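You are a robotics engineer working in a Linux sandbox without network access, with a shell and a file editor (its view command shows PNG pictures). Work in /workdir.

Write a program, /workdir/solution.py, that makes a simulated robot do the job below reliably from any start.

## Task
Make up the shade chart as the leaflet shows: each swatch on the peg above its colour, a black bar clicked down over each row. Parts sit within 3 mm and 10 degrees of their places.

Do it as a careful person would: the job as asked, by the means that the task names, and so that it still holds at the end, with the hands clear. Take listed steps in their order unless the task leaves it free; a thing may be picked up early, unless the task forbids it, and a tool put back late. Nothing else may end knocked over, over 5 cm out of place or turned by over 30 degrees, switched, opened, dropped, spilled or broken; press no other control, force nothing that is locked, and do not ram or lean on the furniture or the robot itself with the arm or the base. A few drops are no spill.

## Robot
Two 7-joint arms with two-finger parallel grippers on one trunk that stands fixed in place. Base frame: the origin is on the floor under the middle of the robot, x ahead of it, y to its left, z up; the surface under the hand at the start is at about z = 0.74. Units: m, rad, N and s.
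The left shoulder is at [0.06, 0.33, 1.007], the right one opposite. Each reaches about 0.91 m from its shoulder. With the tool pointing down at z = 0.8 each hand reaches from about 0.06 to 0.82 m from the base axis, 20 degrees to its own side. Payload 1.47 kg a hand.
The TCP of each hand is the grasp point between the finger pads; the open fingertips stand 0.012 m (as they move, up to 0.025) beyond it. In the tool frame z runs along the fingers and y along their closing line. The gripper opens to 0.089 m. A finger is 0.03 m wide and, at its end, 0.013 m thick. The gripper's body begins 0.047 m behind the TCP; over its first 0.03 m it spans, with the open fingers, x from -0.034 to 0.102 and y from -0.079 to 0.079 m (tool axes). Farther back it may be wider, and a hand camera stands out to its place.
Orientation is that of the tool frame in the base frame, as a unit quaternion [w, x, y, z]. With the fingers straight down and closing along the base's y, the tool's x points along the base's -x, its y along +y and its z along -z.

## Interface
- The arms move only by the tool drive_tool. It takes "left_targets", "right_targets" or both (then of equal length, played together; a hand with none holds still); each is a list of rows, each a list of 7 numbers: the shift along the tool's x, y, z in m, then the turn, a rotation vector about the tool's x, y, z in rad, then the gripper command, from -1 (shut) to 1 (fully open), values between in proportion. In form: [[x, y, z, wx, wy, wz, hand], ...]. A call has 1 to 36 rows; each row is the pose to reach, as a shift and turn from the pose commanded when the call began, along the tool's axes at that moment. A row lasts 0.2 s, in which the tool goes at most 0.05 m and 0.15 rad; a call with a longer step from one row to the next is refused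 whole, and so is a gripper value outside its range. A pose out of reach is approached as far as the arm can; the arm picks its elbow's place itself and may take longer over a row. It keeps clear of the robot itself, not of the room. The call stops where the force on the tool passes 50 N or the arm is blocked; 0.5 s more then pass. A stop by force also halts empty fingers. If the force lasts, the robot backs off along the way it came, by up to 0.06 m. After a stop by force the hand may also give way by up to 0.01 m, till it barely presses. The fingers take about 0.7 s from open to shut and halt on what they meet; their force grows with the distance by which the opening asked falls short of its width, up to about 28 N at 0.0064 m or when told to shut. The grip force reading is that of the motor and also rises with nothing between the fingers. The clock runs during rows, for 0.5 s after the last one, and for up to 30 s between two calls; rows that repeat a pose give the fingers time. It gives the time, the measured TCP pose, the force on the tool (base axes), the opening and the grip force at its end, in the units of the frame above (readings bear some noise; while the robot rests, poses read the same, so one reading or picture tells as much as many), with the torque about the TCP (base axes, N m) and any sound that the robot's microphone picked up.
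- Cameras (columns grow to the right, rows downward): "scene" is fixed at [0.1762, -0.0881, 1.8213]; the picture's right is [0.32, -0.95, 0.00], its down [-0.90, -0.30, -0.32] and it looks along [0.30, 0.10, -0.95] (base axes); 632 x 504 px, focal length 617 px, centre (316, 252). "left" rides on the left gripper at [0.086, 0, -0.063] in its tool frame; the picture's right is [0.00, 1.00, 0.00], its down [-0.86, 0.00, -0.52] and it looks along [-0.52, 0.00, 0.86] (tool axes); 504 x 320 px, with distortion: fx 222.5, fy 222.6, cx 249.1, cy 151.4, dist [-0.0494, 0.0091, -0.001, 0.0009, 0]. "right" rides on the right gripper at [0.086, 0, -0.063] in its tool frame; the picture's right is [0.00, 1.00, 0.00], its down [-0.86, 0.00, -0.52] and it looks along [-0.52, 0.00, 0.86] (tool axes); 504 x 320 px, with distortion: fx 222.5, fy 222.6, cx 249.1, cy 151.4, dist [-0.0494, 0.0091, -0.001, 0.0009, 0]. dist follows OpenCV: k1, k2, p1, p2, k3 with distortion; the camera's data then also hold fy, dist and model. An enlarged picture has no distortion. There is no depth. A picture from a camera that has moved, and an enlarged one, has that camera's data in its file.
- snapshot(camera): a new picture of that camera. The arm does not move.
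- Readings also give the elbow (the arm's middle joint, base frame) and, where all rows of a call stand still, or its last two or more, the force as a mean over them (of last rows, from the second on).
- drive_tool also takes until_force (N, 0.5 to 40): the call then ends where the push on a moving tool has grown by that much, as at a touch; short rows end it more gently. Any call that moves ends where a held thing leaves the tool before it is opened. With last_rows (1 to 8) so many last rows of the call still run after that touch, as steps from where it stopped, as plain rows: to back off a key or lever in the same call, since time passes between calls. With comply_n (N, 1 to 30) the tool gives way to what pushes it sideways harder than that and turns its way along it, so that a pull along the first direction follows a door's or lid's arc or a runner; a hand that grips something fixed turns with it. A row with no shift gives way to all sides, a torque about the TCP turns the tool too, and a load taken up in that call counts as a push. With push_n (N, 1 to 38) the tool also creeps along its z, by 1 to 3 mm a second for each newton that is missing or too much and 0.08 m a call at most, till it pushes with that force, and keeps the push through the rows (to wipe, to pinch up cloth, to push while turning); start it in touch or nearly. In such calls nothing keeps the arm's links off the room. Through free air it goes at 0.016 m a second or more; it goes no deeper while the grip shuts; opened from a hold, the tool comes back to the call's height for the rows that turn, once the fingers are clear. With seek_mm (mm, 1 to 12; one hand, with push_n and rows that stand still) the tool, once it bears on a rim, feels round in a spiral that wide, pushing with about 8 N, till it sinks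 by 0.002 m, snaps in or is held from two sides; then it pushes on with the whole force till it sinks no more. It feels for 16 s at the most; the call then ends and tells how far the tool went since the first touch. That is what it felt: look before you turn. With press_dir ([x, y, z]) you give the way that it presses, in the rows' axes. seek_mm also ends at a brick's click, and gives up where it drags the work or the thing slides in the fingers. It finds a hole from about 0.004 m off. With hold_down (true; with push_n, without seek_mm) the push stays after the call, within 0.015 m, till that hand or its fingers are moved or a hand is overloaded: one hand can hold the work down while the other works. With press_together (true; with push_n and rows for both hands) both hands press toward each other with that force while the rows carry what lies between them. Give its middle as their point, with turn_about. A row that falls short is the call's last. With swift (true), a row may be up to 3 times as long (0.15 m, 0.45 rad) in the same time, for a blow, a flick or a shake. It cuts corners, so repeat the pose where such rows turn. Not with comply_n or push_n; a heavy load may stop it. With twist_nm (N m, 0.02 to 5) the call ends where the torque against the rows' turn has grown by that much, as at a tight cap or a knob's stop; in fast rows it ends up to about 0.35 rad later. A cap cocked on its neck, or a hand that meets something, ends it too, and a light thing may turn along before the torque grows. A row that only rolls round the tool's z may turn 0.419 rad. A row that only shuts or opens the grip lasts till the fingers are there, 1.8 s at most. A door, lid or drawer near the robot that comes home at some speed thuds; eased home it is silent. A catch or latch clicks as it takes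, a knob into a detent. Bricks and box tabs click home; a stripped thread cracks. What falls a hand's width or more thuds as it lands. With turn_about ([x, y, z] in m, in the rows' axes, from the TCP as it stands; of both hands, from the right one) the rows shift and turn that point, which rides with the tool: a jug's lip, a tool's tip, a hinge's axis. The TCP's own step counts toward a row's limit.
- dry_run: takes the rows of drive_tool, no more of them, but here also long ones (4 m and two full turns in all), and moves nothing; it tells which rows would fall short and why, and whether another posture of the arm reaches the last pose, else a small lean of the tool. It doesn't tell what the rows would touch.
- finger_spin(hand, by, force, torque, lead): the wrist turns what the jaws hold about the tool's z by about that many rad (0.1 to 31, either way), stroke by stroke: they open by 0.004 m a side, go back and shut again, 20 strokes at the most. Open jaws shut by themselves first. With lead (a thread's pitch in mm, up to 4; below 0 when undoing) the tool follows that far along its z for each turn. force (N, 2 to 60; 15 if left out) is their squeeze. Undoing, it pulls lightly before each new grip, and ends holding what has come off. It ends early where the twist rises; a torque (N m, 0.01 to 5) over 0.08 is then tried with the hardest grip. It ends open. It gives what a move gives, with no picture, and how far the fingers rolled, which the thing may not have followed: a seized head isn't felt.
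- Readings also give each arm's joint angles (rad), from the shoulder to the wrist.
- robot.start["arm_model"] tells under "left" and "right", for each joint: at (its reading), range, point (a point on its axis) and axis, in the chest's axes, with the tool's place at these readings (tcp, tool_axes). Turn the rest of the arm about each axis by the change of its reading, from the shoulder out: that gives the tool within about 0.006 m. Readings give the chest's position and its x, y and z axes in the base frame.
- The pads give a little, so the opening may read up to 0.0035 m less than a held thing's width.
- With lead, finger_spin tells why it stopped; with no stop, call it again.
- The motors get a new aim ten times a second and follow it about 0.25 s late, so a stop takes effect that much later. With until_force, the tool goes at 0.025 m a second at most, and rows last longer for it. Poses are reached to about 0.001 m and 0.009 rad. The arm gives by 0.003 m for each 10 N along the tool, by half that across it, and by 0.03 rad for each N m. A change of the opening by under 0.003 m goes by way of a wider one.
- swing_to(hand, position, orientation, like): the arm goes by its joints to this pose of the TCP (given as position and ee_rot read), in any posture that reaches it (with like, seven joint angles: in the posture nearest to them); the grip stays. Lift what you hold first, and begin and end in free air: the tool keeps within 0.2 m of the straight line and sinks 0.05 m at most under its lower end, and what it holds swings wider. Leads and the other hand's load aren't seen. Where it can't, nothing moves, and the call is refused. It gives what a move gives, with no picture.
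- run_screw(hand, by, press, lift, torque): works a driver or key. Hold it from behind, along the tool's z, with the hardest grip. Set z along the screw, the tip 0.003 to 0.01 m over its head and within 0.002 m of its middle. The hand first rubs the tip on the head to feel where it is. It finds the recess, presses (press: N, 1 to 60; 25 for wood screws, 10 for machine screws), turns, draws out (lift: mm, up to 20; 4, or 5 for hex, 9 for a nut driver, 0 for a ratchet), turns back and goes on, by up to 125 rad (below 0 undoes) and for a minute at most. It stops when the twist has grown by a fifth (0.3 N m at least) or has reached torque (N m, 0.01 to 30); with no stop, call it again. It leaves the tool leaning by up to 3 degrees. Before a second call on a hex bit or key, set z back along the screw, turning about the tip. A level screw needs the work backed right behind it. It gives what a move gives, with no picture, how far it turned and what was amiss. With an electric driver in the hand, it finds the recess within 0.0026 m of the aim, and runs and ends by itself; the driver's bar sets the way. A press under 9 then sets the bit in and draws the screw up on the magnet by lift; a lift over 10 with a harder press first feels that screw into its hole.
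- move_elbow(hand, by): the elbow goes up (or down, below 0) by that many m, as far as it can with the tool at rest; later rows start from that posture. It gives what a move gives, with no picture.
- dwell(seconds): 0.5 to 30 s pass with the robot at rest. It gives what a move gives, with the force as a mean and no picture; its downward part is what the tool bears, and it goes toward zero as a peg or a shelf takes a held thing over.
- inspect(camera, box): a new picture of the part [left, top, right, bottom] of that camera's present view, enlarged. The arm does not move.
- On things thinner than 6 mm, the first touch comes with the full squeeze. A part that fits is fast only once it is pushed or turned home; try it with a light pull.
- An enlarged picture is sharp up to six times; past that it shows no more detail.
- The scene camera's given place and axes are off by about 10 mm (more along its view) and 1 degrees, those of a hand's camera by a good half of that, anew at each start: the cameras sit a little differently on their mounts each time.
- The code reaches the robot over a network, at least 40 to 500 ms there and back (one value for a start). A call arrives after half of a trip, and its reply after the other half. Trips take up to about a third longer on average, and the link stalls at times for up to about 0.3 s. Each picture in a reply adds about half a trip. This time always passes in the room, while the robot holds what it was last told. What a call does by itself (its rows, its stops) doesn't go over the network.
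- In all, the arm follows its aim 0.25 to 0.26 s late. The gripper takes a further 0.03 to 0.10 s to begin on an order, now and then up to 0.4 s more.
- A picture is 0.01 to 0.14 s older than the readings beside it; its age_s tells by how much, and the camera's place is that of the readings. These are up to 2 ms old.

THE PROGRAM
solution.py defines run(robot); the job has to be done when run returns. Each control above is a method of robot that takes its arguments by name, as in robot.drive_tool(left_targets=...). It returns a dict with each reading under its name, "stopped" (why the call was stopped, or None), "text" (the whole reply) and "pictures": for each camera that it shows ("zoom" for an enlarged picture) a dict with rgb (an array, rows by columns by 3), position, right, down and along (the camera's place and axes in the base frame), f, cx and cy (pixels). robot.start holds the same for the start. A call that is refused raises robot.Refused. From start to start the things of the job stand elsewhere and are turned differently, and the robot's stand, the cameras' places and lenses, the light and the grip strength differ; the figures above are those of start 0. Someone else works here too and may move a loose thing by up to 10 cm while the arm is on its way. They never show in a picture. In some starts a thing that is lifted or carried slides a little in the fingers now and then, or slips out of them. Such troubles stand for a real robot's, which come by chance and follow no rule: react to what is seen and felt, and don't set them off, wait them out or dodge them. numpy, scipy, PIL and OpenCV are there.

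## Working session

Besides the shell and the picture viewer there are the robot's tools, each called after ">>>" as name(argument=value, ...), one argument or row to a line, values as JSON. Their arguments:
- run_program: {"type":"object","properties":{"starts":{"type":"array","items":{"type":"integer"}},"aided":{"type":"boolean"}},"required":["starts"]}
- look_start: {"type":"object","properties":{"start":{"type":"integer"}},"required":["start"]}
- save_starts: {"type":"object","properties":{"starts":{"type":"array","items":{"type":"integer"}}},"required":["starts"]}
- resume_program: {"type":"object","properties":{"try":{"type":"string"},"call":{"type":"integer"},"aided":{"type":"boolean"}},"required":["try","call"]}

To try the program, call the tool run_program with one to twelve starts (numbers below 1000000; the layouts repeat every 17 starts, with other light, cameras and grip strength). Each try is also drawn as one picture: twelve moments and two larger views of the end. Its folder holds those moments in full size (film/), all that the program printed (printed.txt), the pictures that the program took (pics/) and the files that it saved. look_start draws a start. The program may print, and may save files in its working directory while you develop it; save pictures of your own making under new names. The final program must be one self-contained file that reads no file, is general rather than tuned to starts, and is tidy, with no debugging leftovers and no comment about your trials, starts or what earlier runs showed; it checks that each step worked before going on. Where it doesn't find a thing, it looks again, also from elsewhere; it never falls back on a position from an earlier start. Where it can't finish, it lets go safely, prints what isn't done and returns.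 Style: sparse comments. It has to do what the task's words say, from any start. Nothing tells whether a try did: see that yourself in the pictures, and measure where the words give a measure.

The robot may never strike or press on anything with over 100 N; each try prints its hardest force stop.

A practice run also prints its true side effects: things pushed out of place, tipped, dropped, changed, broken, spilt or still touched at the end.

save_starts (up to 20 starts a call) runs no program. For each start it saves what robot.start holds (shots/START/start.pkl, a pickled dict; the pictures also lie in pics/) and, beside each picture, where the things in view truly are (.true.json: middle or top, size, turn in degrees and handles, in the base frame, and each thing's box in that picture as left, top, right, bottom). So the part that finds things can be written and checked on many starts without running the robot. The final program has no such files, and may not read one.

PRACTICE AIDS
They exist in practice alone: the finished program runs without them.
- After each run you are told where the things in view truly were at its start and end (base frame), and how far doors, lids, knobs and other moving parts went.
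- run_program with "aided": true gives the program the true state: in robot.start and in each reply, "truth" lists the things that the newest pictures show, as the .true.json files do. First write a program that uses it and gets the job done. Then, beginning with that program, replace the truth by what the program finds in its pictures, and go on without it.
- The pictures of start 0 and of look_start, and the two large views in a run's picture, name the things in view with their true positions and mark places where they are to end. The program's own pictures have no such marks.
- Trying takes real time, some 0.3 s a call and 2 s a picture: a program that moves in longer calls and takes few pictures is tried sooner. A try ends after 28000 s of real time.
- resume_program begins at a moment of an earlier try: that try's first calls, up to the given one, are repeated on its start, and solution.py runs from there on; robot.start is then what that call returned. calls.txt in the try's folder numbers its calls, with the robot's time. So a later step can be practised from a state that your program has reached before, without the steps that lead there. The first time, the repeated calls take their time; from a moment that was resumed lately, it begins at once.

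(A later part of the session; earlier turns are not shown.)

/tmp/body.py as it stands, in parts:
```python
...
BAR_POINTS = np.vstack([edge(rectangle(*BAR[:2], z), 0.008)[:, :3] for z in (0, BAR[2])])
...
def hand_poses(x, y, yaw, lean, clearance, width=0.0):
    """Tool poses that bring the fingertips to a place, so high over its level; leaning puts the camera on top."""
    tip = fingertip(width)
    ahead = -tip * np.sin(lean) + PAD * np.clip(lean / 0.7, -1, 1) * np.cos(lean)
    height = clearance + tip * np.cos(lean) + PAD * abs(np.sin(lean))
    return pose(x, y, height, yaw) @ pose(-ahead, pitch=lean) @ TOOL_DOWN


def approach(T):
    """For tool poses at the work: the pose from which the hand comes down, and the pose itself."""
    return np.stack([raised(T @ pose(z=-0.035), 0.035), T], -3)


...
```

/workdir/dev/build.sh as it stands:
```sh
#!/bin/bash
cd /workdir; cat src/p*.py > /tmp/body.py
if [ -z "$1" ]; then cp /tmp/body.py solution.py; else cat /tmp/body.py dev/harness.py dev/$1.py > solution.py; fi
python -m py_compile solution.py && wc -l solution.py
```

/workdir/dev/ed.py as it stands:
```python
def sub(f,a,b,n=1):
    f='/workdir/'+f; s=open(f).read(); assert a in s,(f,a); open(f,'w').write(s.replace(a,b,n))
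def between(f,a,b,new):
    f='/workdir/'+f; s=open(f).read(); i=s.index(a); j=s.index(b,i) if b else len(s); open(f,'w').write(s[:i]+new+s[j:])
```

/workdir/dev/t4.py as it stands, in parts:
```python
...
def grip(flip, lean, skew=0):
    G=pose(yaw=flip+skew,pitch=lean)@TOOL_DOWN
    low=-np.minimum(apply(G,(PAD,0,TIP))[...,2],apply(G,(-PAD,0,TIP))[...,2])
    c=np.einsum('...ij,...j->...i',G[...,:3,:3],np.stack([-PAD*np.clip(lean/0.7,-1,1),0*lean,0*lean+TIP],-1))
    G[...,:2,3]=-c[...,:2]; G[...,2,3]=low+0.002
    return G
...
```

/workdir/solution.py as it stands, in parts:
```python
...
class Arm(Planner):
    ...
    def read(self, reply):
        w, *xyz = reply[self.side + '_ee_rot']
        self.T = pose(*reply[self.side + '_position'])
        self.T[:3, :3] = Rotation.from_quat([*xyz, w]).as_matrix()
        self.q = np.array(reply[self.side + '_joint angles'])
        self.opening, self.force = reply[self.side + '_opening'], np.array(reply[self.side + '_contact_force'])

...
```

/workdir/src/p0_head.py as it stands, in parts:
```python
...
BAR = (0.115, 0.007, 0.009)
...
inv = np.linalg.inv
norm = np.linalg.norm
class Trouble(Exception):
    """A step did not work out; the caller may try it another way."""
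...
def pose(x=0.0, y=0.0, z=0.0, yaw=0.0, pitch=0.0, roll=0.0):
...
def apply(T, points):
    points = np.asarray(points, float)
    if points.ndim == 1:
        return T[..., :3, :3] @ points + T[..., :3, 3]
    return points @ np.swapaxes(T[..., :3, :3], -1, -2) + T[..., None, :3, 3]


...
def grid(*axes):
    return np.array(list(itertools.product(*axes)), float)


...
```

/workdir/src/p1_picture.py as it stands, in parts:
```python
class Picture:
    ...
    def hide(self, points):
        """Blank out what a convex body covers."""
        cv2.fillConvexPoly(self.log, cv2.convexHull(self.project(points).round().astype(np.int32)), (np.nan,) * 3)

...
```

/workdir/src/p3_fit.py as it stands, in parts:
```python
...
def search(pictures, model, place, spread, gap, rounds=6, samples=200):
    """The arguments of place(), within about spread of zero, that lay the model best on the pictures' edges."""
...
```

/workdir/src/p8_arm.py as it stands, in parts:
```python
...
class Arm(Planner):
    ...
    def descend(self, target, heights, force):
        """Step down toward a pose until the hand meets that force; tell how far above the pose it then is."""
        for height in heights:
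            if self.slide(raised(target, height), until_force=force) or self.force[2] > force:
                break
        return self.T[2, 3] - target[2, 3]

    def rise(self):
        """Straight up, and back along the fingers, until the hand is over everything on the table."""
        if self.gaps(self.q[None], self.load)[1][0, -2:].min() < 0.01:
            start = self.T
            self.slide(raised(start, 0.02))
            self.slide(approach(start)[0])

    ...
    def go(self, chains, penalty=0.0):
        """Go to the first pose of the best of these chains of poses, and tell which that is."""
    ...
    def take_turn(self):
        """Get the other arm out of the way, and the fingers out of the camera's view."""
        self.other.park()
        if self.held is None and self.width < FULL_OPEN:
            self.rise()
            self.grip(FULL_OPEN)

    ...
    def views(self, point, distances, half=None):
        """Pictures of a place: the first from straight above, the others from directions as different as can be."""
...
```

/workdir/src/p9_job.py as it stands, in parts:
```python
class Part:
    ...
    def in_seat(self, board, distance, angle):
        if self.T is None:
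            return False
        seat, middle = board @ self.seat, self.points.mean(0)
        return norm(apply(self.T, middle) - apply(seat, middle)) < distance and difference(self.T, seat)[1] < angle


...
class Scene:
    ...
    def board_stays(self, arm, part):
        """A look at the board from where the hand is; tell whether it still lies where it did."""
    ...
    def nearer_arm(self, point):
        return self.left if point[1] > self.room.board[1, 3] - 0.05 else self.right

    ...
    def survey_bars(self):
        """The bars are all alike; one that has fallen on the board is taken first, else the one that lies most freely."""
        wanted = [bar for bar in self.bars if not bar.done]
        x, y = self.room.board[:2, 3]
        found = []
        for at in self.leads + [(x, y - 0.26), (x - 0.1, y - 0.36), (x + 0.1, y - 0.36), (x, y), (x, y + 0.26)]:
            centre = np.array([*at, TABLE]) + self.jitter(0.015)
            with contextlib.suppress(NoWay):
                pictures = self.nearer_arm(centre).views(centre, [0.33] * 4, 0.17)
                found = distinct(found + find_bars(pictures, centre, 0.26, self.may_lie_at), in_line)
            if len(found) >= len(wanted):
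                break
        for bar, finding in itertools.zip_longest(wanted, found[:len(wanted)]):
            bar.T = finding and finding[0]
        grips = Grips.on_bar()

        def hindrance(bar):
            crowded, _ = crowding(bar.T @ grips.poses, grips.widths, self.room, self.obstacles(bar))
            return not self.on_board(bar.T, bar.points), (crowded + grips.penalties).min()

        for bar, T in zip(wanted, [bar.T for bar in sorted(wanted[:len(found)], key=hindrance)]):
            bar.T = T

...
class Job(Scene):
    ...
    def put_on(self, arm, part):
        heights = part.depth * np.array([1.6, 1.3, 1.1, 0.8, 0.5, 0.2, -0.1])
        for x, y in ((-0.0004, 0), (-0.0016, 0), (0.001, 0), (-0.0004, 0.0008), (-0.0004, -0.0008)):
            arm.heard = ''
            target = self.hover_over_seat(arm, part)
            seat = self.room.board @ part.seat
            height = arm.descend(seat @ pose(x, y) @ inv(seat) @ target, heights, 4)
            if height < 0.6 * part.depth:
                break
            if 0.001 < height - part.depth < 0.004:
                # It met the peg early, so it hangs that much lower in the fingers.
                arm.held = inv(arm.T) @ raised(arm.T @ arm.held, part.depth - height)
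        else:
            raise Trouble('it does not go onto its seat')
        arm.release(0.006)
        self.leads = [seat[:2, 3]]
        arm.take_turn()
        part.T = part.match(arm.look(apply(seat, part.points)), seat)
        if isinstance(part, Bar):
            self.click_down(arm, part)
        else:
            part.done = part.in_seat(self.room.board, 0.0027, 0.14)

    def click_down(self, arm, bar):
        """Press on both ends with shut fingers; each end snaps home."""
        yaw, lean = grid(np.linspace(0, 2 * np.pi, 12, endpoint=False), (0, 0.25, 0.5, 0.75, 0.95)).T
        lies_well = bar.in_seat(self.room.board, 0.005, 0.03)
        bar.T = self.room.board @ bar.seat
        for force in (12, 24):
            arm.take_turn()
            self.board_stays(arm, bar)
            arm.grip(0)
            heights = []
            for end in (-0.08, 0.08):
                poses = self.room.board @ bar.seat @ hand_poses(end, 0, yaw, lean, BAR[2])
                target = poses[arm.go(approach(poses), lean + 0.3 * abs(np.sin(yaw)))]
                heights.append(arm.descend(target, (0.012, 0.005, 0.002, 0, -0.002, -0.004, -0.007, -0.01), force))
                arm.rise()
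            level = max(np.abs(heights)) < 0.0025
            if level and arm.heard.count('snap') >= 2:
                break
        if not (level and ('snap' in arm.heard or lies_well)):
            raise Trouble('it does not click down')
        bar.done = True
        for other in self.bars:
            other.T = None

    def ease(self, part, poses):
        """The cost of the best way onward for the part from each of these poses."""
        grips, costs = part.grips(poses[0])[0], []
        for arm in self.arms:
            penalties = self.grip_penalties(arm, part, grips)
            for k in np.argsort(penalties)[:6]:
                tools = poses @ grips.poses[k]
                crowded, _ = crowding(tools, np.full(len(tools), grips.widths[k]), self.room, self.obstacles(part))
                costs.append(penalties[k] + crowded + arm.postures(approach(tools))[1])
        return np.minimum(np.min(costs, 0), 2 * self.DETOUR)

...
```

```bash
cd /workdir; python - <<'E'
import re,glob,collections
import numpy as np
for f in sorted(glob.glob('runs/02[123]*/debug.txt')):
    for l in open(f):
        m=re.search(r'fit (\S+) q ([\d.]+).*true \w+ d \[([^\]]*)\] yaw (\S+)',l)
        if m and np.linalg.norm(np.array(m[3].split(),float))>4.5 and float(m[2])>0.45: print(f[5:-10],l.strip()[:170])
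E
```

```text
021_start10 [647 p169]   fit fit_bar<find_bars q 0.53 shift [-0.6  1.1  0.1] [0.  0.1 0.5] true clamp d [ 57.4 -18.1  -4.6] yaw 0.4 tilt 0
021_start10 [647 p169]   fit fit_bar<find_bars q 0.53 shift [-0.4  1.   0.2] [0.1 0.1 0.5] true clamp d [ 57.7 -18.1  -4.6] yaw 0.4 tilt 0
021_start10 [647 p169]   fit fit_bar<find_bars q 0.53 shift [0.6 1.1 0.1] [ 0.   0.1 -0.1] true clamp d [ 57.  -18.2  -4.5] yaw 0.3 tilt 0
021_start10 [647 p169]   fit fit_bar<find_bars q 0.53 shift [-0.8  0.9  0.1] [0.  0.1 0.4] true clamp d [ 57.4 -18.1  -4.6] yaw 0.4 tilt 0
021_start10 [647 p169]   fit fit_bar<find_bars q 0.54 shift [0.3 1.1 0.1] [ 0.   0.2 -0.3] true clamp d [ 57.  -18.2  -4.5] yaw 0.3 tilt 0
021_start2 [145 p41]   fit measure_hold<hover_over_seat q 0.83 shift [12.  -0.9 -4.8] [ 0.2 -1.9 -0.4] true beige d [-9.4 -1.1  5.9] yaw 1.0 tilt 1
021_start2 [155 p42]   fit match<put_on q 0.62 shift [-3.7  0.2  0.2] [-0.2 -0.3  0.2] true beige d [-5.2 -0.6  5.3] yaw 0.3 tilt 10
021_start2 [536 p123]   fit fit_bar<find_bars q 0.50 shift [-0.5 -0.2  0.2] [ 0.2 -0.1 -0.1] true clamp d [-20.  -84.3   9.5] yaw -5.6 tilt 0
021_start2 [536 p123]   fit fit_bar<find_bars q 0.50 shift [-2.   0.2 -0.5] [0.1 0.  0. ] true clamp d [-20.7 -84.9  10.2] yaw -5.7 tilt 0
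021_start2 [536 p123]   fit fit_bar<find_bars q 0.50 shift [-0.5 -0.2  0.2] [ 0.2 -0.1 -0.1] true clamp d [-20.  -84.3   9.5] yaw -5.6 tilt 0
021_start8 [899 p190]   fit follow_board<board_stays q 0.72 shift [ 1.3 -6.9  0. ] [ 0.   0.  -0.2] true shade d [ 1.5 59.4  0. ] yaw -0.2 tilt 0
022_start1 [26 p11]   fit follow_board<look_at_board q 0.96 shift [3.9 4.7 0. ] [ 0.   0.  -0.5] true shade d [-4.5 -4.3  0. ] yaw 0.3 tilt 0
023_start0 [606 p126]   fit fit_bar<find_bars q 0.53 shift [-0.5  0.3  0.5] [-0.1 -0.1 -0.1] true clamp d [-0.9  2.9 20. ] yaw 2.5 tilt 0
023_start11 [455 p105]   fit fit_bar<find_bars q 0.56 shift [ 5.  -1.4 -0.1] [-0.  -0.1  0.1] true clamp d [-83.9 173.3   9.9] yaw 87.9 tilt 0
023_start11 [547 p121]   fit fit_bar<find_bars q 0.51 shift [ 1.4 -2.6 -2.1] [-0.1 -0.6  0.7] true clamp d [116.9 146.3  27.7] yaw 1.3 tilt 0
023_start14 [661 p142]   fit fit_bar<find_bars q 0.50 shift [ 0.4 -0.   0.4] [ 0.  -0.  -0.1] true clamp d [  5.3 -54.7   5.1] yaw -7.9 tilt 5
023_start14 [661 p142]   fit fit_bar<find_bars q 0.50 shift [ 0.6 -0.   0.4] [ 0.  -0.  -0.1] true clamp d [  5.3 -54.7   5.1] yaw -7.9 tilt 5
023_start5 [844 p187]   fit fit_bar<find_bars q 0.51 shift [-0.1  0.2  0.1] [ 0.  -0.5  0.2] true clamp d [-1.4 -6.7 24.2] yaw -3.1 tilt 0
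023_start7 [505 p104]   fit fit_bar<find_bars q 0.50 shift [ 0.3 -1.1  0.8] [-0.1 -0.1 -0.3] true clamp d [-1.8  7.1 19.4] yaw 4.6 tilt 0
023_start7 [551 p122]   fit follow_board<board_stays q 0.66 shift [-1.   2.8  0. ] [0.  0.  0.1] true shade d [ 1.2 -4.5  0. ] yaw 0.0 tilt 0
023_start7 [624 p132]   fit fit_bar<find_bars q 0.53 shift [ 0.1 -1.1  0.3] [-0.1 -0.8 -0.5] true clamp d [-1.6  6.3 20.3] yaw 4.1 tilt 0
023_start7 [643 p137]   fit follow_board<board_stays q 0.54 shift [ 6.  -3.5  0. ] [ 0.   0.  -0.3] true shade d [ 0.9 43.   0. ] yaw -0.1 tilt 0
```

```bash
cd /workdir; head -12 runs/022_start1/debug.txt | cut -c1-200; grep -h "cal " runs/02[123]*/debug.txt | cut -c1-200; grep -n -A14 "^\[551" runs/023_start7/debug.txt | cut -c1-170;  grep -n -B3 -A24 "^\[643" runs/023_start7/debug.txt | cut -c1-170
```

```text
[11 p4] cal right [-0.0009 -0.0054 -0.0169  0.0044 -0.0119  0.0007] board [ 0.6587 -0.0223  0.7528] 3.129 true shade d [0.7 1.7 0. ] yaw 0.7 tilt 0
[22 p9] cal left [ 0.0003  0.0047 -0.0031  0.0082  0.0102 -0.0014] board [ 0.6573 -0.0235  0.7534] -3.139 true shade d [-0.7  0.5  0. ] yaw -0.2 tilt 0
[24 p10] wall 0.544 leaflet [0.877  0.0156 0.74  ] 0.18
[24 p10] === swatch 1 effort 0 t=77.8
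[24 p10] survey leads []
[24 p10] review
[26 p11]   fit follow_board<look_at_board q 0.96 shift [3.9 4.7 0. ] [ 0.   0.  -0.5] true shade d [-4.5 -4.3  0. ] yaw 0.3 tilt 0
[40 p18] surveyed swatch 1:[0.475 0.417 0.74 ] swatch 2:[0.647 0.258 0.74 ] swatch 3:[0.796 0.143 0.74 ] swatch 4:[0.513 0.276 0.74 ] swatch 5:[0.608 0.303 0.74 ] swatch 6:[0.615 0.423 0.74 ] swatch 7
[40 p18] --- done False
[40 p18] === swatch 1 effort 1 t=127.2
[40 p18] handle swatch 1 to_seat True at [0.4753 0.417  0.74  ] up [0. 0. 1.]
[40 p18] chose left shift least penalty 7.0
[11 p4] cal right [ 0.0026 -0.0025  0.0047  0.0072  0.0009 -0.0003] board [ 0.6285 -0.0302  0.7538] -0.003 true shade d [1.5 0.2 0. ] yaw 0.2 tilt 0
[22 p9] cal left [-0.0061  0.002   0.0146 -0.0037 -0.0041  0.0107] board [ 0.6297 -0.0311  0.7539] -0.002 true shade d [0.3 1.1 0. ] yaw 0.1 tilt 0
[12 p4] cal right [ 0.0004 -0.0003 -0.0033  0.0108  0.0061 -0.0115] board [ 0.5817 -0.0514  0.7534] 0.013 true shade d [-0.7  1.4  0. ] yaw 0.3 tilt 0
[23 p9] cal left [ 0.0045 -0.0021 -0.0002 -0.0102 -0.0017 -0.0002] board [ 0.5816 -0.0499  0.7537] 0.012 true shade d [-0.6 -0.1  0. ] yaw 0.3 tilt 0
[11 p4] cal right [ 0.0023  0.0055  0.005  -0.0021 -0.0035 -0.0052] board [0.5713 0.0002 0.7536] 0.010 true shade d [-1.3 -0.2  0. ] yaw 0.4 tilt 0
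[23 p9] cal left [-0.0048 -0.0006 -0.0027  0.0004  0.0044 -0.0064] board [ 0.5705 -0.0006  0.7536] 0.013 true shade d [-0.5  0.6  0. ] yaw 0.3 tilt 0
[11 p4] cal right [-0.0008  0.0013  0.0192  0.0094  0.0019 -0.    ] board [ 0.7249 -0.0914  0.7531] 0.008 true shade d [1.1 0.4 0. ] yaw -0.4 tilt 0
[39 p15] cal left [-0.0003 -0.0043  0.0063 -0.0041 -0.0049  0.0006] board [ 0.6716 -0.0762  0.7535] 0.033 true shade d [0.4 0.2 0. ] yaw 0.1 tilt 0
[11 p4] cal right [-0.0009 -0.0054 -0.0169  0.0044 -0.0119  0.0007] board [ 0.6587 -0.0223  0.7528] 3.129 true shade d [0.7 1.7 0. ] yaw 0.7 tilt 0
[22 p9] cal left [ 0.0003  0.0047 -0.0031  0.0082  0.0102 -0.0014] board [ 0.6573 -0.0235  0.7534] -3.139 true shade d [-0.7  0.5  0. ] yaw -0.2 tilt 0
[12 p4] cal right [ 0.0059  0.0011  0.003  -0.0019  0.0018  0.0062] board [ 0.4185 -0.0838  0.7536] -0.003 true shade d [-0.5 -1.2  0. ] yaw 0.2 tilt 0
[25 p9] cal left [ 0.0003 -0.0012  0.0035 -0.0046  0.0133  0.0015] board [ 0.4171 -0.084   0.7538] 0.000 true shade d [ 0.9 -1.   0. ] yaw -0.0 tilt 0
[11 p4] cal right [ 0.0072 -0.0003 -0.0082 -0.0013  0.0041  0.0051] board [ 0.503  -0.0909  0.7534] -0.060 true shade d [ 1. -0.  0.] yaw 0.4 tilt 0
[22 p9] cal left [ 0.0004  0.0024  0.0044  0.0065 -0.0091 -0.0025] board [ 0.5039 -0.0922  0.7537] -0.056 true shade d [0.1 1.2 0. ] yaw 0.2 tilt 0
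[13 p4] cal right [-0.0013  0.0003  0.0026  0.0007  0.0113  0.0065] board [ 0.6016 -0.1047  0.7537] -0.044 true shade d [-0.6 -0.3  0. ] yaw 0.5 tilt 0
[25 p9] cal left [ 0.0014 -0.0016  0.0059 -0.0028 -0.0042  0.002 ] board [ 0.601  -0.1039  0.7536] -0.039 true shade d [ 0.1 -1.1  0. ] yaw 0.2 tilt 0
[12 p4] cal right [ 0.0059  0.0015  0.0031 -0.0006  0.0019  0.0061] board [ 0.4184 -0.0839  0.7535] -0.003 true shade d [-0.4 -1.1  0. ] yaw 0.2 tilt 0
[25 p9] cal left [ 0.0003 -0.0014  0.0034 -0.0053  0.0133  0.0025] board [ 0.4173 -0.084   0.7538] -0.001 true shade d [ 0.7 -1.   0. ] yaw 0.0 tilt 0
[13 p4] cal right [ 0.0012  0.0007 -0.0082 -0.0026  0.0117  0.0045] board [ 0.5643 -0.0741  0.7527] -3.040 true shade d [0.4 0.9 0. ] yaw 0.2 tilt 0
[25 p9] cal left [ 0.0015 -0.0031  0.0005 -0.0051  0.0042 -0.0038] board [ 0.5639 -0.0746  0.7541] -3.042 true shade d [-0.1  0.5  0. ] yaw 0.3 tilt 0
[13 p4] cal right [-0.0015  0.0004 -0.0056 -0.0039 -0.0101 -0.0046] board [ 0.5208 -0.0001  0.7533] 0.071 true shade d [-0.8  0.1  0. ] yaw -0.1 tilt 0
[24 p9] cal left [-0.0007  0.0035  0.0073 -0.0045 -0.0013 -0.0096] board [0.5193 0.0007 0.7535] 0.070 true shade d [ 0.7 -0.7  0. ] yaw 0.0 tilt 0
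[11 p4] cal right [ 0.0031 -0.0021 -0.002  -0.0028 -0.0021 -0.0034] board [ 0.6587 -0.0976  0.7536] -0.016 true shade d [0.3 0.6 0. ] yaw -0.1 tilt 0
[24 p9] cal left [ 0.004  -0.003  -0.0024  0.0058 -0.0046 -0.0048] board [ 0.6591 -0.0961  0.7537] -0.014 true shade d [-0.1 -0.9  0. ] yaw -0.2 tilt 0
340:[551 p122]   fit follow_board<board_stays q 0.66 shift [-1.   2.8  0. ] [0.  0.  0.1] true shade d [ 1.2 -4.5  0. ] yaw 0.0 tilt 0
341:[551 p122]   fit follow_board<board_stays q 0.65 shift [-0.6  2.4  0. ] [ 0.   0.  -0.1] true shade d [ 1.2 -4.2  0. ] yaw 0.0 tilt 0
342-[552 p122]   descend hover_over_seat to 18.5 F [ 0.5  0.1 -0.7] off [-1.3 -0.1] 
343-[553 p123]   fit follow_board<board_stays q 0.78 shift [ 0.6 -2.1  0. ] [0. 0. 0.] true shade d [ 0.6 -2.4  0. ] yaw 0.0 tilt 0
344-[553 p123]   fit follow_board<board_stays q 0.78 shift [-0.3  1.2  0. ] [ 0.  0. -0.] true shade d [ 0.6 -2.5  0. ] yaw 0.0 tilt 0
345-[554 p124]   fit measure_hold<hover_over_seat q 0.69 shift [1.9 0.3 1.3] [-0.  -1.5  0. ] true clamp d [-0.3 -0.2 -0.7] yaw 0.1 tilt 0
346-[561 p124] NOTE drive_tool ['slide', 'descend', 'put_on'] ['heard: snap'] 
347-[561 p124]   descend put_on to 0.5 F [-0.1 -2.  -0.1] off [ 0.4 -0.7] heard: snap
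348-[566 p125]   fit fit_bar<match q 0.83 shift [-2.4  0.2 -0.4] [ 0.  -0.5  0.1] true clamp d [-0.2 -0.8  1.4] yaw -0.1 tilt 0
349-[566 p125] click_down
350-[567 p126]   fit follow_board<board_stays q 0.94 shift [-0.2 -1.3  0. ] [ 0.   0.  -0.1] true shade d [ 0.8 -1.1  0. ] yaw 0.1 tilt 0
351-[576 p126]   descend click_down to 0.2 F [-0.2  1.2  1.8] off [0.3 0. ] heard: snap
352-[586 p126]   descend click_down to 0.2 F [-0.8  0.1 -0.2] off [ 0.7 -0. ] heard: snap
353-[590 p127]   fit follow_board<board_stays q 0.98 shift [ 0.5 -0.3  0. ] [0. 0. 0.] true shade d [ 0.3 -0.8  0. ] yaw 0.1 tilt 0
354-[600 p127]   descend click_down to -0.1 F [-15.7  10.2  31.4] off [-0.1 -0.5] heard: snap
355-[611 p127]   descend click_down to -0.0 F [-12.9   4.9  37. ] off [ 0.6 -0. ] heard: snap
379-[637 p135] hover_over_seat
380-[641 p136]   fit follow_board<board_stays q 0.96 shift [-0.9  0.1  0. ] [ 0.   0.  -0.1] true shade d [ 1. -1.  0.] yaw 0.1 tilt 0
381-[642 p136]   descend hover_over_seat to 18.9 F [0.7 0.8 0.3] off [-0.3  1.7] 
382:[643 p137]   fit follow_board<board_stays q 0.77 shift [ 0.3 -0.1  0. ] [0.  0.  0.1] true shade d [ 0.7 -0.9  0. ] yaw 0.0 tilt 0
383:[643 p137]   fit follow_board<board_stays q 0.54 shift [ 6.  -3.5  0. ] [ 0.   0.  -0.3] true shade d [ 0.9 43.   0. ] yaw -0.1 tilt 0
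384-[644 p138]   fit measure_hold<hover_over_seat q 0.81 shift [1.  0.6 0.1] [ 0.  -0.1  0.1] true clamp d [ 0.2 -0.1  2.1] yaw -0.2 tilt 0
385-[651 p138]   descend put_on to 0.2 F [ 0.4 -1.   1.8] off [-0.   0.6] 
386-[656 p139]   fit fit_bar<match q 0.79 shift [0.5 0.2 0.4] [-0.  -0.6 -0.1] true clamp d [-0.5 -0.8  1.5] yaw 0.1 tilt 0
387-[656 p139] click_down
388-[657 p140]   fit follow_board<board_stays q 0.97 shift [-0.1  0.1  0. ] [0. 0. 0.] true shade d [ 0.8 -0.9  0. ] yaw 0.0 tilt 0
389-[664 p140] NOTE drive_tool ['slide', 'descend', 'click_down'] ['heard: snap'] 
390-[666 p140]   descend click_down to 0.4 F [0.4 0.4 2.4] off [0.4 0.6] heard: snap
391-[675 p140]   descend click_down to -0.1 F [-4.8  2.6 15.3] off [0.5 0.1] heard: snap
392-[679 p141]   fit follow_board<board_stays q 0.92 shift [0.5 0.  0. ] [0. 0. 0.] true shade d [ 0.3 -1.   0. ] yaw -0.0 tilt 0
393-[689 p141]   descend click_down to -0.0 F [-10.6  14.5  33.7] off [1.3 0.3] heard: snap
394-[699 p141]   descend click_down to -0.0 F [-17.    8.1  33.5] off [-0.1 -0.2] heard: snap
395-[701 p141] --- done True
```

```bash
cd /workdir/dev; ls -la ../runs/022_start1/; sed -n 20,32p ../runs/022_start1/calls.txt; grep -h "follow_board<look_at" ../runs/02[123]*/debug.txt | python -c "
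import sys,re,numpy as np
d=np.array([[float(x) for x in re.search(r'd \[([^\]]*)\]',l)[1].split()] for l in sys.stdin]); n=np.linalg.norm(d,axis=1); print(np.sort(n)[::-1][:12].round(1), np.median(n))"
```

```text
total 1464
drwxr-xr-x  2 agent agent    4096 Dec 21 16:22 .
drwxr-xr-x 62 agent agent    4096 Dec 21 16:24 ..
-rw-r--r--  1 agent agent   17053 Jan  1  1970 calls.txt
-rw-r--r--  1 agent agent   31693 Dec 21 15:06 debug.txt
-rw-r--r--  1 agent agent 1346340 Jan  1  1970 film.png
-rw-r--r--  1 agent agent     276 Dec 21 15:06 printed.txt
-rw-r--r--  1 agent agent   83169 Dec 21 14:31 solution.py
20 63.2 s snapshot
21 67.5 s swing_to
22 67.5 s snapshot
23 77.8 s swing_to
24 77.8 s snapshot
25 84.1 s swing_to
26 84.2 s snapshot
27 88.2 s swing_to
28 88.2 s inspect
29 94.2 s swing_to
30 94.2 s inspect
31 102.2 s swing_to
32 102.3 s inspect
[94.3  6.2  3.1  2.7  2.3  2.1  2.1  2.1  2.1  2.1  2.   2. ] 1.118033988749895
```

```bash
cd /workdir; export OPENBLAS_NUM_THREADS=1; python - <<'E'
import sys; sys.path.insert(0,'dev')
from ed import *
f='src/p9_job.py'
sub(f,"""            height = arm.descend(seat @ pose(x, y) @ inv(seat) @ target, heights, 4)
            if height < 0.6 * part.depth:
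""","""            target = seat @ pose(x, y) @ inv(seat) @ target
            height = arm.descend(target, heights, 4)
            if 0.25 < height / part.depth < 0.93:
                # It is on the peg but binds a little.
                height = arm.descend(target, heights[heights < height], 8)
            if height < 0.6 * part.depth:
""")
between(f,"    def click_down","    def ease",'''    def click_down(self, arm, bar):
        """Press on both ends with shut fingers, harder if no snap is heard."""
        yaw, lean = grid(np.linspace(0, 2 * np.pi, 12, endpoint=False), (0, 0.25, 0.5, 0.75, 0.95)).T
        steps = np.array([12, 5, 2, 0, -2, -3, -4, -4, -4, -4]) / 1000
        lies_well = bar.in_seat(self.room.board, 0.005, 0.03)
        bar.T = self.room.board @ bar.seat
        for force in (12, 22):
            arm.take_turn()
            self.board_stays(arm, bar)
            arm.grip(0)
            heights = []
            for end in (-0.08, 0.08):
                poses = self.room.board @ bar.seat @ hand_poses(end, 0, yaw, lean, BAR[2])
                target = poses[arm.go(approach(poses), lean + 0.3 * abs(np.sin(yaw)))]
                heights.append(arm.descend(target, steps, force))
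                arm.rise()
            level, snapped = max(np.abs(heights)) < 0.0025, 'snap' in arm.heard
            if level and snapped:
                break
        if not (level and (snapped or lies_well)):
            raise Trouble('it does not click down')
        bar.done = True
        for other in self.bars:
            other.T = None

''')
sub(f,"""                pictures = self.nearer_arm(centre).views(centre, [0.33] * 4, 0.17)
""","""                pictures = self.nearer_arm(centre).views(centre, [0.33] * 4, 0.17)
                for picture, seat in itertools.product(pictures, [bar.seat for bar in self.bars if bar.done]):
                    picture.hide(apply(self.room.board @ seat, BAR_POINTS))
""")
E
grep -n "snap" runs/02[123]*/debug.txt | grep NOTE | awk '{print $5,$6,$7,$8,$9,$10}' | sort | uniq -c
```

```text
      2 ['grip', 'release', 'put_on'] ['heard: snap'] 
      8 ['slide', 'descend', 'click_down'] ['heard: snap'] 
     19 ['slide', 'descend', 'put_on'] ['heard: snap'] 
```

```bash
cd /workdir; dev/build.sh; python - <<'E'
import re,ast
s=open('solution.py').read()
t=ast.parse(s)
names=set()
for n in ast.walk(t):
    if isinstance(n,(ast.FunctionDef,ast.ClassDef)): names.add(n.name)
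    if isinstance(n,ast.Name) and isinstance(n.ctx,ast.Store): names.add(n.id)
    if isinstance(n,ast.Attribute) and isinstance(n.ctx,ast.Store): names.add(n.attr)
    if isinstance(n,ast.alias): names.add(n.asname or n.name)
print([n for n in names if len(re.findall(r'\b'+n+r'\b',s))<2])
for k,l in enumerate(s.split('\n')):
    if len(l)>125: print(k+1,len(l),l.strip()[:60])
E
dev/build.sh e0
```

```text
1502 solution.py
['run']
207 128 return max((fit([picture], model, loose(T), doubt, 0.003) fo
304 136 along = picture.project(apply(T, self.points + 1e-4 * np.cro
383 128 TAB_FACES = [np.vstack([edge(rectangle(*TAB[:2], z), 0.002),
408 133 sides = [tab & side for side in (along & (x > SLOT[0]), alon
434 139 return np.nanmedian([np.median(p.sample(apply(board, inside)
615 128 x, yaw, lean, depth = grid((0, -0.034), np.radians(np.arange
626 129 x, yaw, lean, clearance = grid((-0.04, -0.057, -0.075, -0.09
656 128 + [(0.086, 0, -0.065, 0.024), (0.05, 0, -0.075, 0.025)] + [(
808 132 return np.where(clear, norm(np.diff(path, axis=1) * (1, 1, 2
878 129 self.command(self.robot.drive_tool, self.aim, **{self.side +
1166 126 found = distinct(found + find_swatches(picture, centre + (0,
1246 126 swatch.T, _ = fit(pictures, swatch_model, loose(face_up(pict
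1294 127 strays = (p for p in self.parts if p is not wanted and not p
1596 solution.py
```

>>> run_program(
  starts=[18,20,21,23,29,30,32,33],
  aided=true,
)

```text
start 18: the program ran to its end; ended at 964 s after 613 calls; force stops 0; side effects: none; picture: runs/025_start18/film.png
truly, at the start (base frame, m): shade board middle [0.658, -0.023, 0.759], turned 90.0 degrees; black swatch middle [0.497, 0.409, 0.746], turned 69.0 degrees; brown swatch middle [0.642, 0.236, 0.746], turned -16.0 degrees; beige swatch middle [0.775, 0.151, 0.746], turned -108.0 degrees; white swatch middle [0.508, 0.3, 0.746], turned -167.0 degrees; red swatch middle [0.631, 0.309, 0.746], turned 103.0 degrees; orange swatch middle [0.619, 0.4, 0.746], turned 5.0 degrees; yellow swatch middle [0.757, 0.234, 0.746], turned 138.0 degrees; pink swatch middle [0.694, 0.444, 0.746], turned -115.0 degrees; purple swatch middle [0.476, 0.15, 0.746], turned 6.0 degrees; blue swatch middle [0.567, 0.441, 0.746], turned -178.0 degrees; green swatch middle [0.77, 0.379, 0.746], turned -5.0 degrees; grey swatch middle [0.557, 0.165, 0.746], turned -124.0 degrees; clamp bar middle [0.58, -0.191, 0.754], turned 4.0 degrees; clamp bar middle [0.582, -0.233, 0.754], turned 4.0 degrees; clamp bar middle [0.672, -0.337, 0.744], turned -23.0 degrees
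truly, at the end (base frame, m): shade board middle [0.658, -0.023, 0.759], turned 90.0 degrees; black swatch middle [0.577, -0.093, 0.76], turned 89.0 degrees; brown swatch middle [0.577, -0.046, 0.76], turned 90.0 degrees; beige swatch middle [0.576, -0.001, 0.76], turned 90.0 degrees; white swatch middle [0.577, 0.046, 0.76], turned 89.0 degrees; red swatch middle [0.663, -0.093, 0.76], turned 90.0 degrees; orange swatch middle [0.663, -0.047, 0.76], turned 89.0 degrees; yellow swatch middle [0.663, -0.001, 0.76], turned 90.0 degrees; pink swatch middle [0.663, 0.045, 0.76], turned 90.0 degrees; purple swatch middle [0.748, -0.093, 0.76], turned 90.0 degrees; blue swatch middle [0.749, -0.047, 0.76], turned 89.0 degrees; green swatch middle [0.749, -0.001, 0.76], turned 90.0 degrees; grey swatch middle [0.749, 0.045, 0.76], turned 90.0 degrees; clamp bar middle [0.64, -0.023, 0.771], turned 90.0 degrees; clamp bar middle [0.554, -0.023, 0.771], turned 90.0 degrees; clamp bar middle [0.726, -0.024, 0.771], turned -90.0 degrees
t 963.7 cpu 150 calls 613 pics 128 effort 2 1 1 1 1 1 1 1 1 1 2 1 2 2 2 []

start 20: the program ran to its end; ended at 913 s after 618 calls; force stops 0; side effects: none; picture: runs/025_start20/film.png
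truly, at the start (base frame, m): shade board middle [0.512, 0.005, 0.759], turned -96.0 degrees; black swatch middle [0.592, 0.447, 0.746], turned -66.0 degrees; brown swatch middle [0.386, 0.5, 0.746], turned -158.0 degrees; beige swatch middle [0.419, 0.193, 0.746], turned 117.0 degrees; white swatch middle [0.63, 0.195, 0.746], turned 11.0 degrees; red swatch middle [0.522, 0.292, 0.746], turned 78.0 degrees; orange swatch middle [0.717, 0.436, 0.746], turned 100.0 degrees; yellow swatch middle [0.627, 0.362, 0.746], turned -143.0 degrees; pink swatch middle [0.441, 0.37, 0.746], turned 37.0 degrees; purple swatch middle [0.523, 0.212, 0.746], turned 36.0 degrees; blue swatch middle [0.473, 0.465, 0.746], turned 55.0 degrees; green swatch middle [0.621, 0.29, 0.746], turned -84.0 degrees; grey swatch middle [0.408, 0.272, 0.746], turned -31.0 degrees; clamp bar middle [0.53, -0.168, 0.754], turned 0.0 degrees; clamp bar middle [0.53, -0.21, 0.754], turned 0.0 degrees; clamp bar middle [0.531, -0.308, 0.751], turned 40.0 degrees
truly, at the end (base frame, m): shade board middle [0.512, 0.005, 0.759], turned -96.0 degrees; black swatch middle [0.601, 0.065, 0.76], turned -96.0 degrees; brown swatch middle [0.595, 0.019, 0.76], turned -96.0 degrees; beige swatch middle [0.591, -0.026, 0.76], turned -96.0 degrees; white swatch middle [0.585, -0.072, 0.76], turned -96.0 degrees; red swatch middle [0.515, 0.074, 0.76], turned -96.0 degrees; orange swatch middle [0.51, 0.029, 0.76], turned -96.0 degrees; yellow swatch middle [0.505, -0.017, 0.76], turned -96.0 degrees; pink swatch middle [0.5, -0.063, 0.76], turned -97.0 degrees; purple swatch middle [0.429, 0.084, 0.76], turned -97.0 degrees; blue swatch middle [0.425, 0.037, 0.76], turned -96.0 degrees; green swatch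 middle [0.419, -0.008, 0.76], turned -97.0 degrees; grey swatch middle [0.414, -0.053, 0.76], turned -97.0 degrees; clamp bar middle [0.616, -0.006, 0.771], turned 84.0 degrees; clamp bar middle [0.445, 0.013, 0.771], turned 84.0 degrees; clamp bar middle [0.53, 0.003, 0.771], turned 84.0 degrees
t 913.4 cpu 156 calls 618 pics 140 effort 2 1 1 1 1 1 1 1 1 5 1 1 2 2 2 ['317:pick_up:the fingers closed to 0.000 m']

start 21: the program ran to its end; ended at 1257 s after 697 calls; force stops 0; side effects: none; picture: runs/025_start21/film.png
truly, at the start (base frame, m): shade board middle [0.63, -0.08, 0.759], turned -90.0 degrees; black swatch middle [0.528, 0.323, 0.746], turned 168.0 degrees; brown swatch middle [0.819, 0.054, 0.746], turned 4.0 degrees; beige swatch middle [0.549, 0.105, 0.746], turned -165.0 degrees; white swatch middle [0.754, 0.097, 0.746], turned -136.0 degrees; red swatch middle [0.728, 0.41, 0.746], turned -118.0 degrees; orange swatch middle [0.696, 0.304, 0.746], turned -3.0 degrees; yellow swatch middle [0.622, 0.345, 0.746], turned 173.0 degrees; pink swatch middle [0.845, 0.271, 0.746], turned -119.0 degrees; purple swatch middle [0.466, 0.208, 0.746], turned 20.0 degrees; blue swatch middle [0.598, 0.244, 0.746], turned -70.0 degrees; green swatch middle [0.745, 0.213, 0.746], turned 173.0 degrees; grey swatch middle [0.565, 0.182, 0.746], turned 100.0 degrees; clamp bar middle [0.636, -0.257, 0.754], turned 10.0 degrees; clamp bar middle [0.678, -0.435, 0.744], turned 177.0 degrees; clamp bar middle [0.594, -0.381, 0.744], turned -179.0 degrees
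truly, at the end (base frame, m): shade board middle [0.63, -0.08, 0.759], turned -90.0 degrees; black swatch middle [0.711, -0.011, 0.76], turned -90.0 degrees; brown swatch middle [0.711, -0.057, 0.76], turned -91.0 degrees; beige swatch middle [0.711, -0.102, 0.76], turned -90.0 degrees; white swatch middle [0.711, -0.149, 0.76], turned -90.0 degrees; red swatch middle [0.625, -0.011, 0.76], turned -90.0 degrees; orange swatch middle [0.625, -0.057, 0.76], turned -90.0 degrees; yellow swatch middle [0.625, -0.103, 0.76], turned -90.0 degrees; pink swatch middle [0.625, -0.15, 0.76], turned -90.0 degrees; purple swatch middle [0.539, -0.011, 0.76], turned -90.0 degrees; blue swatch middle [0.539, -0.057, 0.76], turned -90.0 degrees; green swatch middle [0.539, -0.103, 0.76], turned -90.0 degrees; grey swatch middle [0.539, -0.149, 0.76], turned -90.0 degrees; clamp bar middle [0.734, -0.08, 0.771], turned -90.0 degrees; clamp bar middle [0.562, -0.08, 0.771], turned -90.0 degrees; clamp bar middle [0.648, -0.08, 0.771], turned -90.0 degrees
t 1256.7 cpu 227 calls 697 pics 160 effort 2 3 1 1 1 1 1 1 1 1 1 1 2 2 6 2shift ['631:pick_up:it no longer lies as it did']

start 23: the program ran to its end; ended at 1111 s after 662 calls; force stops 0; side effects: none; picture: runs/025_start23/film.png
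truly, at the start (base frame, m): shade board middle [0.57, 0.0, 0.759], turned -89.0 degrees; black swatch middle [0.696, 0.433, 0.746], turned 162.0 degrees; brown swatch middle [0.373, -0.003, 0.746], turned 20.0 degrees; beige swatch middle [0.358, 0.138, 0.746], turned -2.0 degrees; white swatch middle [0.62, 0.156, 0.746], turned -94.0 degrees; red swatch middle [0.507, 0.213, 0.746], turned -131.0 degrees; orange swatch middle [0.602, 0.356, 0.746], turned -103.0 degrees; yellow swatch middle [0.789, 0.248, 0.746], turned -109.0 degrees; pink swatch middle [0.659, 0.264, 0.746], turned 79.0 degrees; purple swatch middle [0.689, 0.325, 0.746], turned 96.0 degrees; blue swatch middle [0.506, 0.448, 0.746], turned -140.0 degrees; green swatch middle [0.724, 0.18, 0.746], turned -92.0 degrees; grey swatch middle [0.404, 0.265, 0.746], turned -36.0 degrees; clamp bar middle [0.562, -0.205, 0.754], turned 176.0 degrees; clamp bar middle [0.602, -0.257, 0.754], turned 4.0 degrees; clamp bar middle [0.514, -0.384, 0.744], turned -18.0 degrees
truly, at the end (base frame, m): shade board middle [0.57, 0.0, 0.759], turned -89.0 degrees; black swatch middle [0.651, 0.07, 0.76], turned -89.0 degrees; brown swatch middle [0.652, 0.024, 0.76], turned -89.0 degrees; beige swatch middle [0.651, -0.022, 0.76], turned -90.0 degrees; white swatch middle [0.652, -0.068, 0.76], turned -89.0 degrees; red swatch middle [0.565, 0.068, 0.76], turned -89.0 degrees; orange swatch middle [0.565, 0.023, 0.76], turned -89.0 degrees; yellow swatch middle [0.566, -0.024, 0.76], turned -89.0 degrees; pink swatch middle [0.566, -0.07, 0.76], turned -90.0 degrees; purple swatch middle [0.478, 0.067, 0.76], turned -89.0 degrees; blue swatch middle [0.479, 0.022, 0.76], turned -89.0 degrees; green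 swatch middle [0.48, -0.025, 0.76], turned -89.0 degrees; grey swatch middle [0.481, -0.071, 0.76], turned -89.0 degrees; clamp bar middle [0.588, 0.0, 0.771], turned -89.0 degrees; clamp bar middle [0.674, 0.001, 0.771], turned -89.0 degrees; clamp bar middle [0.502, -0.002, 0.771], turned 91.0 degrees
t 1110.6 cpu 200 calls 662 pics 151 effort 2 1 1 1 1 1 1 5 1 1 1 1 2 2 6 ['267:hover_over_seat:it slipped out of the fingers', '594:hover_over_seat:it slipped out of the fingers']

start 29: the program ran to its end; ended at 938 s after 593 calls; force stops 0; side effects: none; picture: runs/025_start29/film.png
truly, at the start (base frame, m): shade board middle [0.518, -0.091, 0.759], turned -91.0 degrees; black swatch middle [0.443, 0.178, 0.746], turned 49.0 degrees; brown swatch middle [0.689, 0.352, 0.746], turned -60.0 degrees; beige swatch middle [0.361, 0.141, 0.746], turned 2.0 degrees; white swatch middle [0.53, 0.094, 0.746], turned 145.0 degrees; red swatch middle [0.723, 0.144, 0.746], turned 170.0 degrees; orange swatch middle [0.561, 0.372, 0.746], turned 121.0 degrees; yellow swatch middle [0.553, 0.191, 0.746], turned -6.0 degrees; pink swatch middle [0.465, 0.089, 0.746], turned 12.0 degrees; purple swatch middle [0.62, 0.072, 0.746], turned -87.0 degrees; blue swatch middle [0.412, 0.373, 0.746], turned -114.0 degrees; green swatch middle [0.721, 0.075, 0.746], turned -85.0 degrees; grey swatch middle [0.743, 0.236, 0.746], turned 165.0 degrees; clamp bar middle [0.471, -0.274, 0.754], turned 5.0 degrees; clamp bar middle [0.475, -0.316, 0.754], turned 5.0 degrees; clamp bar middle [0.693, -0.421, 0.744], turned 30.0 degrees
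truly, at the end (base frame, m): shade board middle [0.518, -0.091, 0.759], turned -91.0 degrees; black swatch middle [0.6, -0.023, 0.76], turned -91.0 degrees; brown swatch middle [0.6, -0.069, 0.76], turned -91.0 degrees; beige swatch middle [0.598, -0.116, 0.76], turned -91.0 degrees; white swatch middle [0.597, -0.162, 0.76], turned -91.0 degrees; red swatch middle [0.515, -0.023, 0.76], turned -91.0 degrees; orange swatch middle [0.514, -0.068, 0.76], turned -90.0 degrees; yellow swatch middle [0.512, -0.115, 0.76], turned -91.0 degrees; pink swatch middle [0.512, -0.16, 0.76], turned -91.0 degrees; purple swatch middle [0.428, -0.021, 0.76], turned -91.0 degrees; blue swatch middle [0.428, -0.067, 0.76], turned -91.0 degrees; green swatch middle [0.427, -0.113, 0.76], turned -91.0 degrees; grey swatch middle [0.425, -0.159, 0.76], turned -91.0 degrees; clamp bar middle [0.536, -0.092, 0.771], turned 89.0 degrees; clamp bar middle [0.45, -0.09, 0.771], turned 89.0 degrees; clamp bar middle [0.622, -0.093, 0.771], turned 89.0 degrees
t 937.7 cpu 140 calls 593 pics 125 effort 2 1 1 1 1 1 1 1 1 1 1 1 2 2 2 []

start 30: the program ran to its end; ended at 1075 s after 637 calls; force stops 0; side effects: none; picture: runs/025_start30/film.png
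truly, at the start (base frame, m): shade board middle [0.626, -0.087, 0.759], turned -93.0 degrees; black swatch middle [0.64, 0.274, 0.746], turned -72.0 degrees; brown swatch middle [0.71, 0.375, 0.746], turned -14.0 degrees; beige swatch middle [0.627, 0.193, 0.746], turned 4.0 degrees; white swatch middle [0.749, 0.114, 0.746], turned 178.0 degrees; red swatch middle [0.53, 0.374, 0.746], turned -115.0 degrees; orange swatch middle [0.532, 0.11, 0.746], turned -140.0 degrees; yellow swatch middle [0.679, 0.105, 0.746], turned -133.0 degrees; pink swatch middle [0.912, 0.275, 0.746], turned 140.0 degrees; purple swatch middle [0.493, 0.242, 0.746], turned 121.0 degrees; blue swatch middle [0.775, 0.296, 0.746], turned -77.0 degrees; green swatch middle [0.802, 0.186, 0.746], turned 7.0 degrees; grey swatch middle [0.728, 0.218, 0.746], turned 32.0 degrees; clamp bar middle [0.751, -0.305, 0.751], turned 178.0 degrees; clamp bar middle [0.597, -0.425, 0.744], turned 17.0 degrees; clamp bar middle [0.628, -0.347, 0.754], turned 3.0 degrees
truly, at the end (base frame, m): shade board middle [0.624, -0.088, 0.759], turned -93.0 degrees; black swatch middle [0.708, -0.023, 0.76], turned -93.0 degrees; brown swatch middle [0.706, -0.069, 0.76], turned -93.0 degrees; beige swatch middle [0.704, -0.114, 0.76], turned -94.0 degrees; white swatch middle [0.701, -0.16, 0.76], turned -93.0 degrees; red swatch middle [0.623, -0.018, 0.76], turned -93.0 degrees; orange swatch middle [0.621, -0.065, 0.76], turned -92.0 degrees; yellow swatch middle [0.618, -0.111, 0.76], turned -93.0 degrees; pink swatch middle [0.995, 0.261, 0.746], turned 106.0 degrees; purple swatch middle [0.493, 0.242, 0.746], turned 121.0 degrees; blue swatch middle [0.775, 0.296, 0.746], turned -77.0 degrees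; green swatch middle [0.802, 0.186, 0.746], turned 7.0 degrees; grey swatch middle [0.728, 0.218, 0.746], turned 32.0 degrees; clamp bar middle [0.751, -0.305, 0.751], turned 178.0 degrees; clamp bar middle [0.597, -0.425, 0.744], turned 17.0 degrees; clamp bar middle [0.628, -0.347, 0.754], turned 3.0 degrees
Stopped: swatch 8: the left arm cannot get there. Not done: swatch 8, swatch 9, swatch 10, swatch 11, swatch 12, bar 1, bar 2, bar 3.
t 1074.7 cpu 414 calls 637 pics 222 effort 2 1 1 1 1 1 1 39 0 0 0 0 0 0 0 ['256:pick_up:the fingers closed to 0.000 m', '286:pick_up:the left arm cannot get there', '335:pick_up:the left arm cannot get there', '374:pick_up:the left arm cannot get there', '423:pick_up:the left arm cannot get there', '461:pick_up:the left arm cannot get there']

start 32: the program ran to its end; ended at 880 s after 617 calls; force stops 0; side effects: none; picture: runs/025_start32/film.png
truly, at the start (base frame, m): shade board middle [0.554, -0.097, 0.759], turned -89.0 degrees; black swatch middle [0.384, 0.372, 0.746], turned 65.0 degrees; brown swatch middle [0.658, 0.169, 0.746], turned 15.0 degrees; beige swatch middle [0.479, 0.082, 0.746], turned 126.0 degrees; white swatch middle [0.574, 0.136, 0.746], turned -56.0 degrees; red swatch middle [0.759, 0.211, 0.746], turned 108.0 degrees; orange swatch middle [0.763, 0.329, 0.746], turned 70.0 degrees; yellow swatch middle [0.466, 0.361, 0.746], turned -23.0 degrees; pink swatch middle [0.531, 0.235, 0.746], turned -4.0 degrees; purple swatch middle [0.44, 0.166, 0.746], turned -13.0 degrees; blue swatch middle [0.658, 0.259, 0.746], turned 176.0 degrees; green swatch middle [0.571, 0.402, 0.746], turned -101.0 degrees; grey swatch middle [0.451, 0.274, 0.746], turned -173.0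 degrees; clamp bar middle [0.634, -0.437, 0.744], turned 1.0 degrees; clamp bar middle [0.535, -0.308, 0.754], turned -6.0 degrees; clamp bar middle [0.532, -0.375, 0.751], turned -173.0 degrees
truly, at the end (base frame, m): shade board middle [0.554, -0.097, 0.759], turned -89.0 degrees; black swatch middle [0.634, -0.027, 0.76], turned -90.0 degrees; brown swatch middle [0.635, -0.073, 0.76], turned -90.0 degrees; beige swatch middle [0.635, -0.119, 0.76], turned -90.0 degrees; white swatch middle [0.635, -0.165, 0.76], turned -89.0 degrees; red swatch middle [0.548, -0.028, 0.76], turned -90.0 degrees; orange swatch middle [0.549, -0.074, 0.76], turned -90.0 degrees; yellow swatch middle [0.548, -0.121, 0.76], turned -90.0 degrees; pink swatch middle [0.55, -0.167, 0.76], turned -90.0 degrees; purple swatch middle [0.462, -0.029, 0.76], turned -89.0 degrees; blue swatch middle [0.462, -0.075, 0.76], turned -90.0 degrees; green swatch middle [0.463, -0.121, 0.76], turned -90.0 degrees; grey swatch middle [0.464, -0.167, 0.76], turned -90.0 degrees; clamp bar middle [0.486, -0.098, 0.771], turned 91.0 degrees; clamp bar middle [0.572, -0.097, 0.771], turned 91.0 degrees; clamp bar middle [0.658, -0.096, 0.771], turned -89.0 degrees
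t 880.1 cpu 164 calls 617 pics 135 effort 2 1 1 1 1 1 1 1 1 1 5 1 2 2 2 ['333:hover_over_seat:it slipped out of the fingers']

start 33: the program ran to its end; ended at 1008 s after 654 calls; force stops 0; side effects: none; picture: runs/025_start33/film.png
truly, at the start (base frame, m): shade board middle [0.48, -0.08, 0.759], turned -90.0 degrees; black swatch middle [0.694, 0.235, 0.746], turned -47.0 degrees; brown swatch middle [0.358, 0.395, 0.746], turned -74.0 degrees; beige swatch middle [0.393, 0.124, 0.746], turned 98.0 degrees; white swatch middle [0.545, 0.114, 0.746], turned -142.0 degrees; red swatch middle [0.318, 0.178, 0.746], turned -8.0 degrees; orange swatch middle [0.676, 0.325, 0.746], turned -158.0 degrees; yellow swatch middle [0.49, 0.346, 0.746], turned -92.0 degrees; pink swatch middle [0.581, 0.306, 0.746], turned 82.0 degrees; purple swatch middle [0.481, 0.176, 0.746], turned -179.0 degrees; blue swatch middle [0.564, 0.234, 0.746], turned 61.0 degrees; green swatch middle [0.472, 0.266, 0.746], turned -12.0 degrees; grey swatch middle [0.4, 0.183, 0.746], turned 77.0 degrees; clamp bar middle [0.481, -0.381, 0.744], turned -180.0 degrees; clamp bar middle [0.54, -0.437, 0.744], turned -170.0 degrees; clamp bar middle [0.431, -0.267, 0.754], turned -14.0 degrees
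truly, at the end (base frame, m): shade board middle [0.48, -0.08, 0.759], turned -90.0 degrees; black swatch middle [0.562, -0.01, 0.76], turned -90.0 degrees; brown swatch middle [0.562, -0.057, 0.76], turned -90.0 degrees; beige swatch middle [0.561, -0.102, 0.76], turned -90.0 degrees; white swatch middle [0.561, -0.149, 0.76], turned -90.0 degrees; red swatch middle [0.475, -0.011, 0.76], turned -90.0 degrees; orange swatch middle [0.475, -0.057, 0.76], turned -90.0 degrees; yellow swatch middle [0.475, -0.103, 0.76], turned -90.0 degrees; pink swatch middle [0.475, -0.149, 0.76], turned -91.0 degrees; purple swatch middle [0.39, -0.011, 0.76], turned -90.0 degrees; blue swatch middle [0.39, -0.057, 0.76], turned -90.0 degrees; green swatch middle [0.389, -0.103, 0.76], turned -90.0 degrees; grey swatch middle [0.39, -0.149, 0.76], turned -90.0 degrees; clamp bar middle [0.412, -0.08, 0.771], turned 90.0 degrees; clamp bar middle [0.584, -0.08, 0.771], turned -90.0 degrees; clamp bar middle [0.498, -0.08, 0.771], turned 90.0 degrees
t 1008.4 cpu 174 calls 654 pics 150 effort 2 1 1 1 1 1 1 5 1 1 1 1 2 2 6 ['285:descend:it slipped out of the fingers', '584:pick_up:something is in the way of the fingers']
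```

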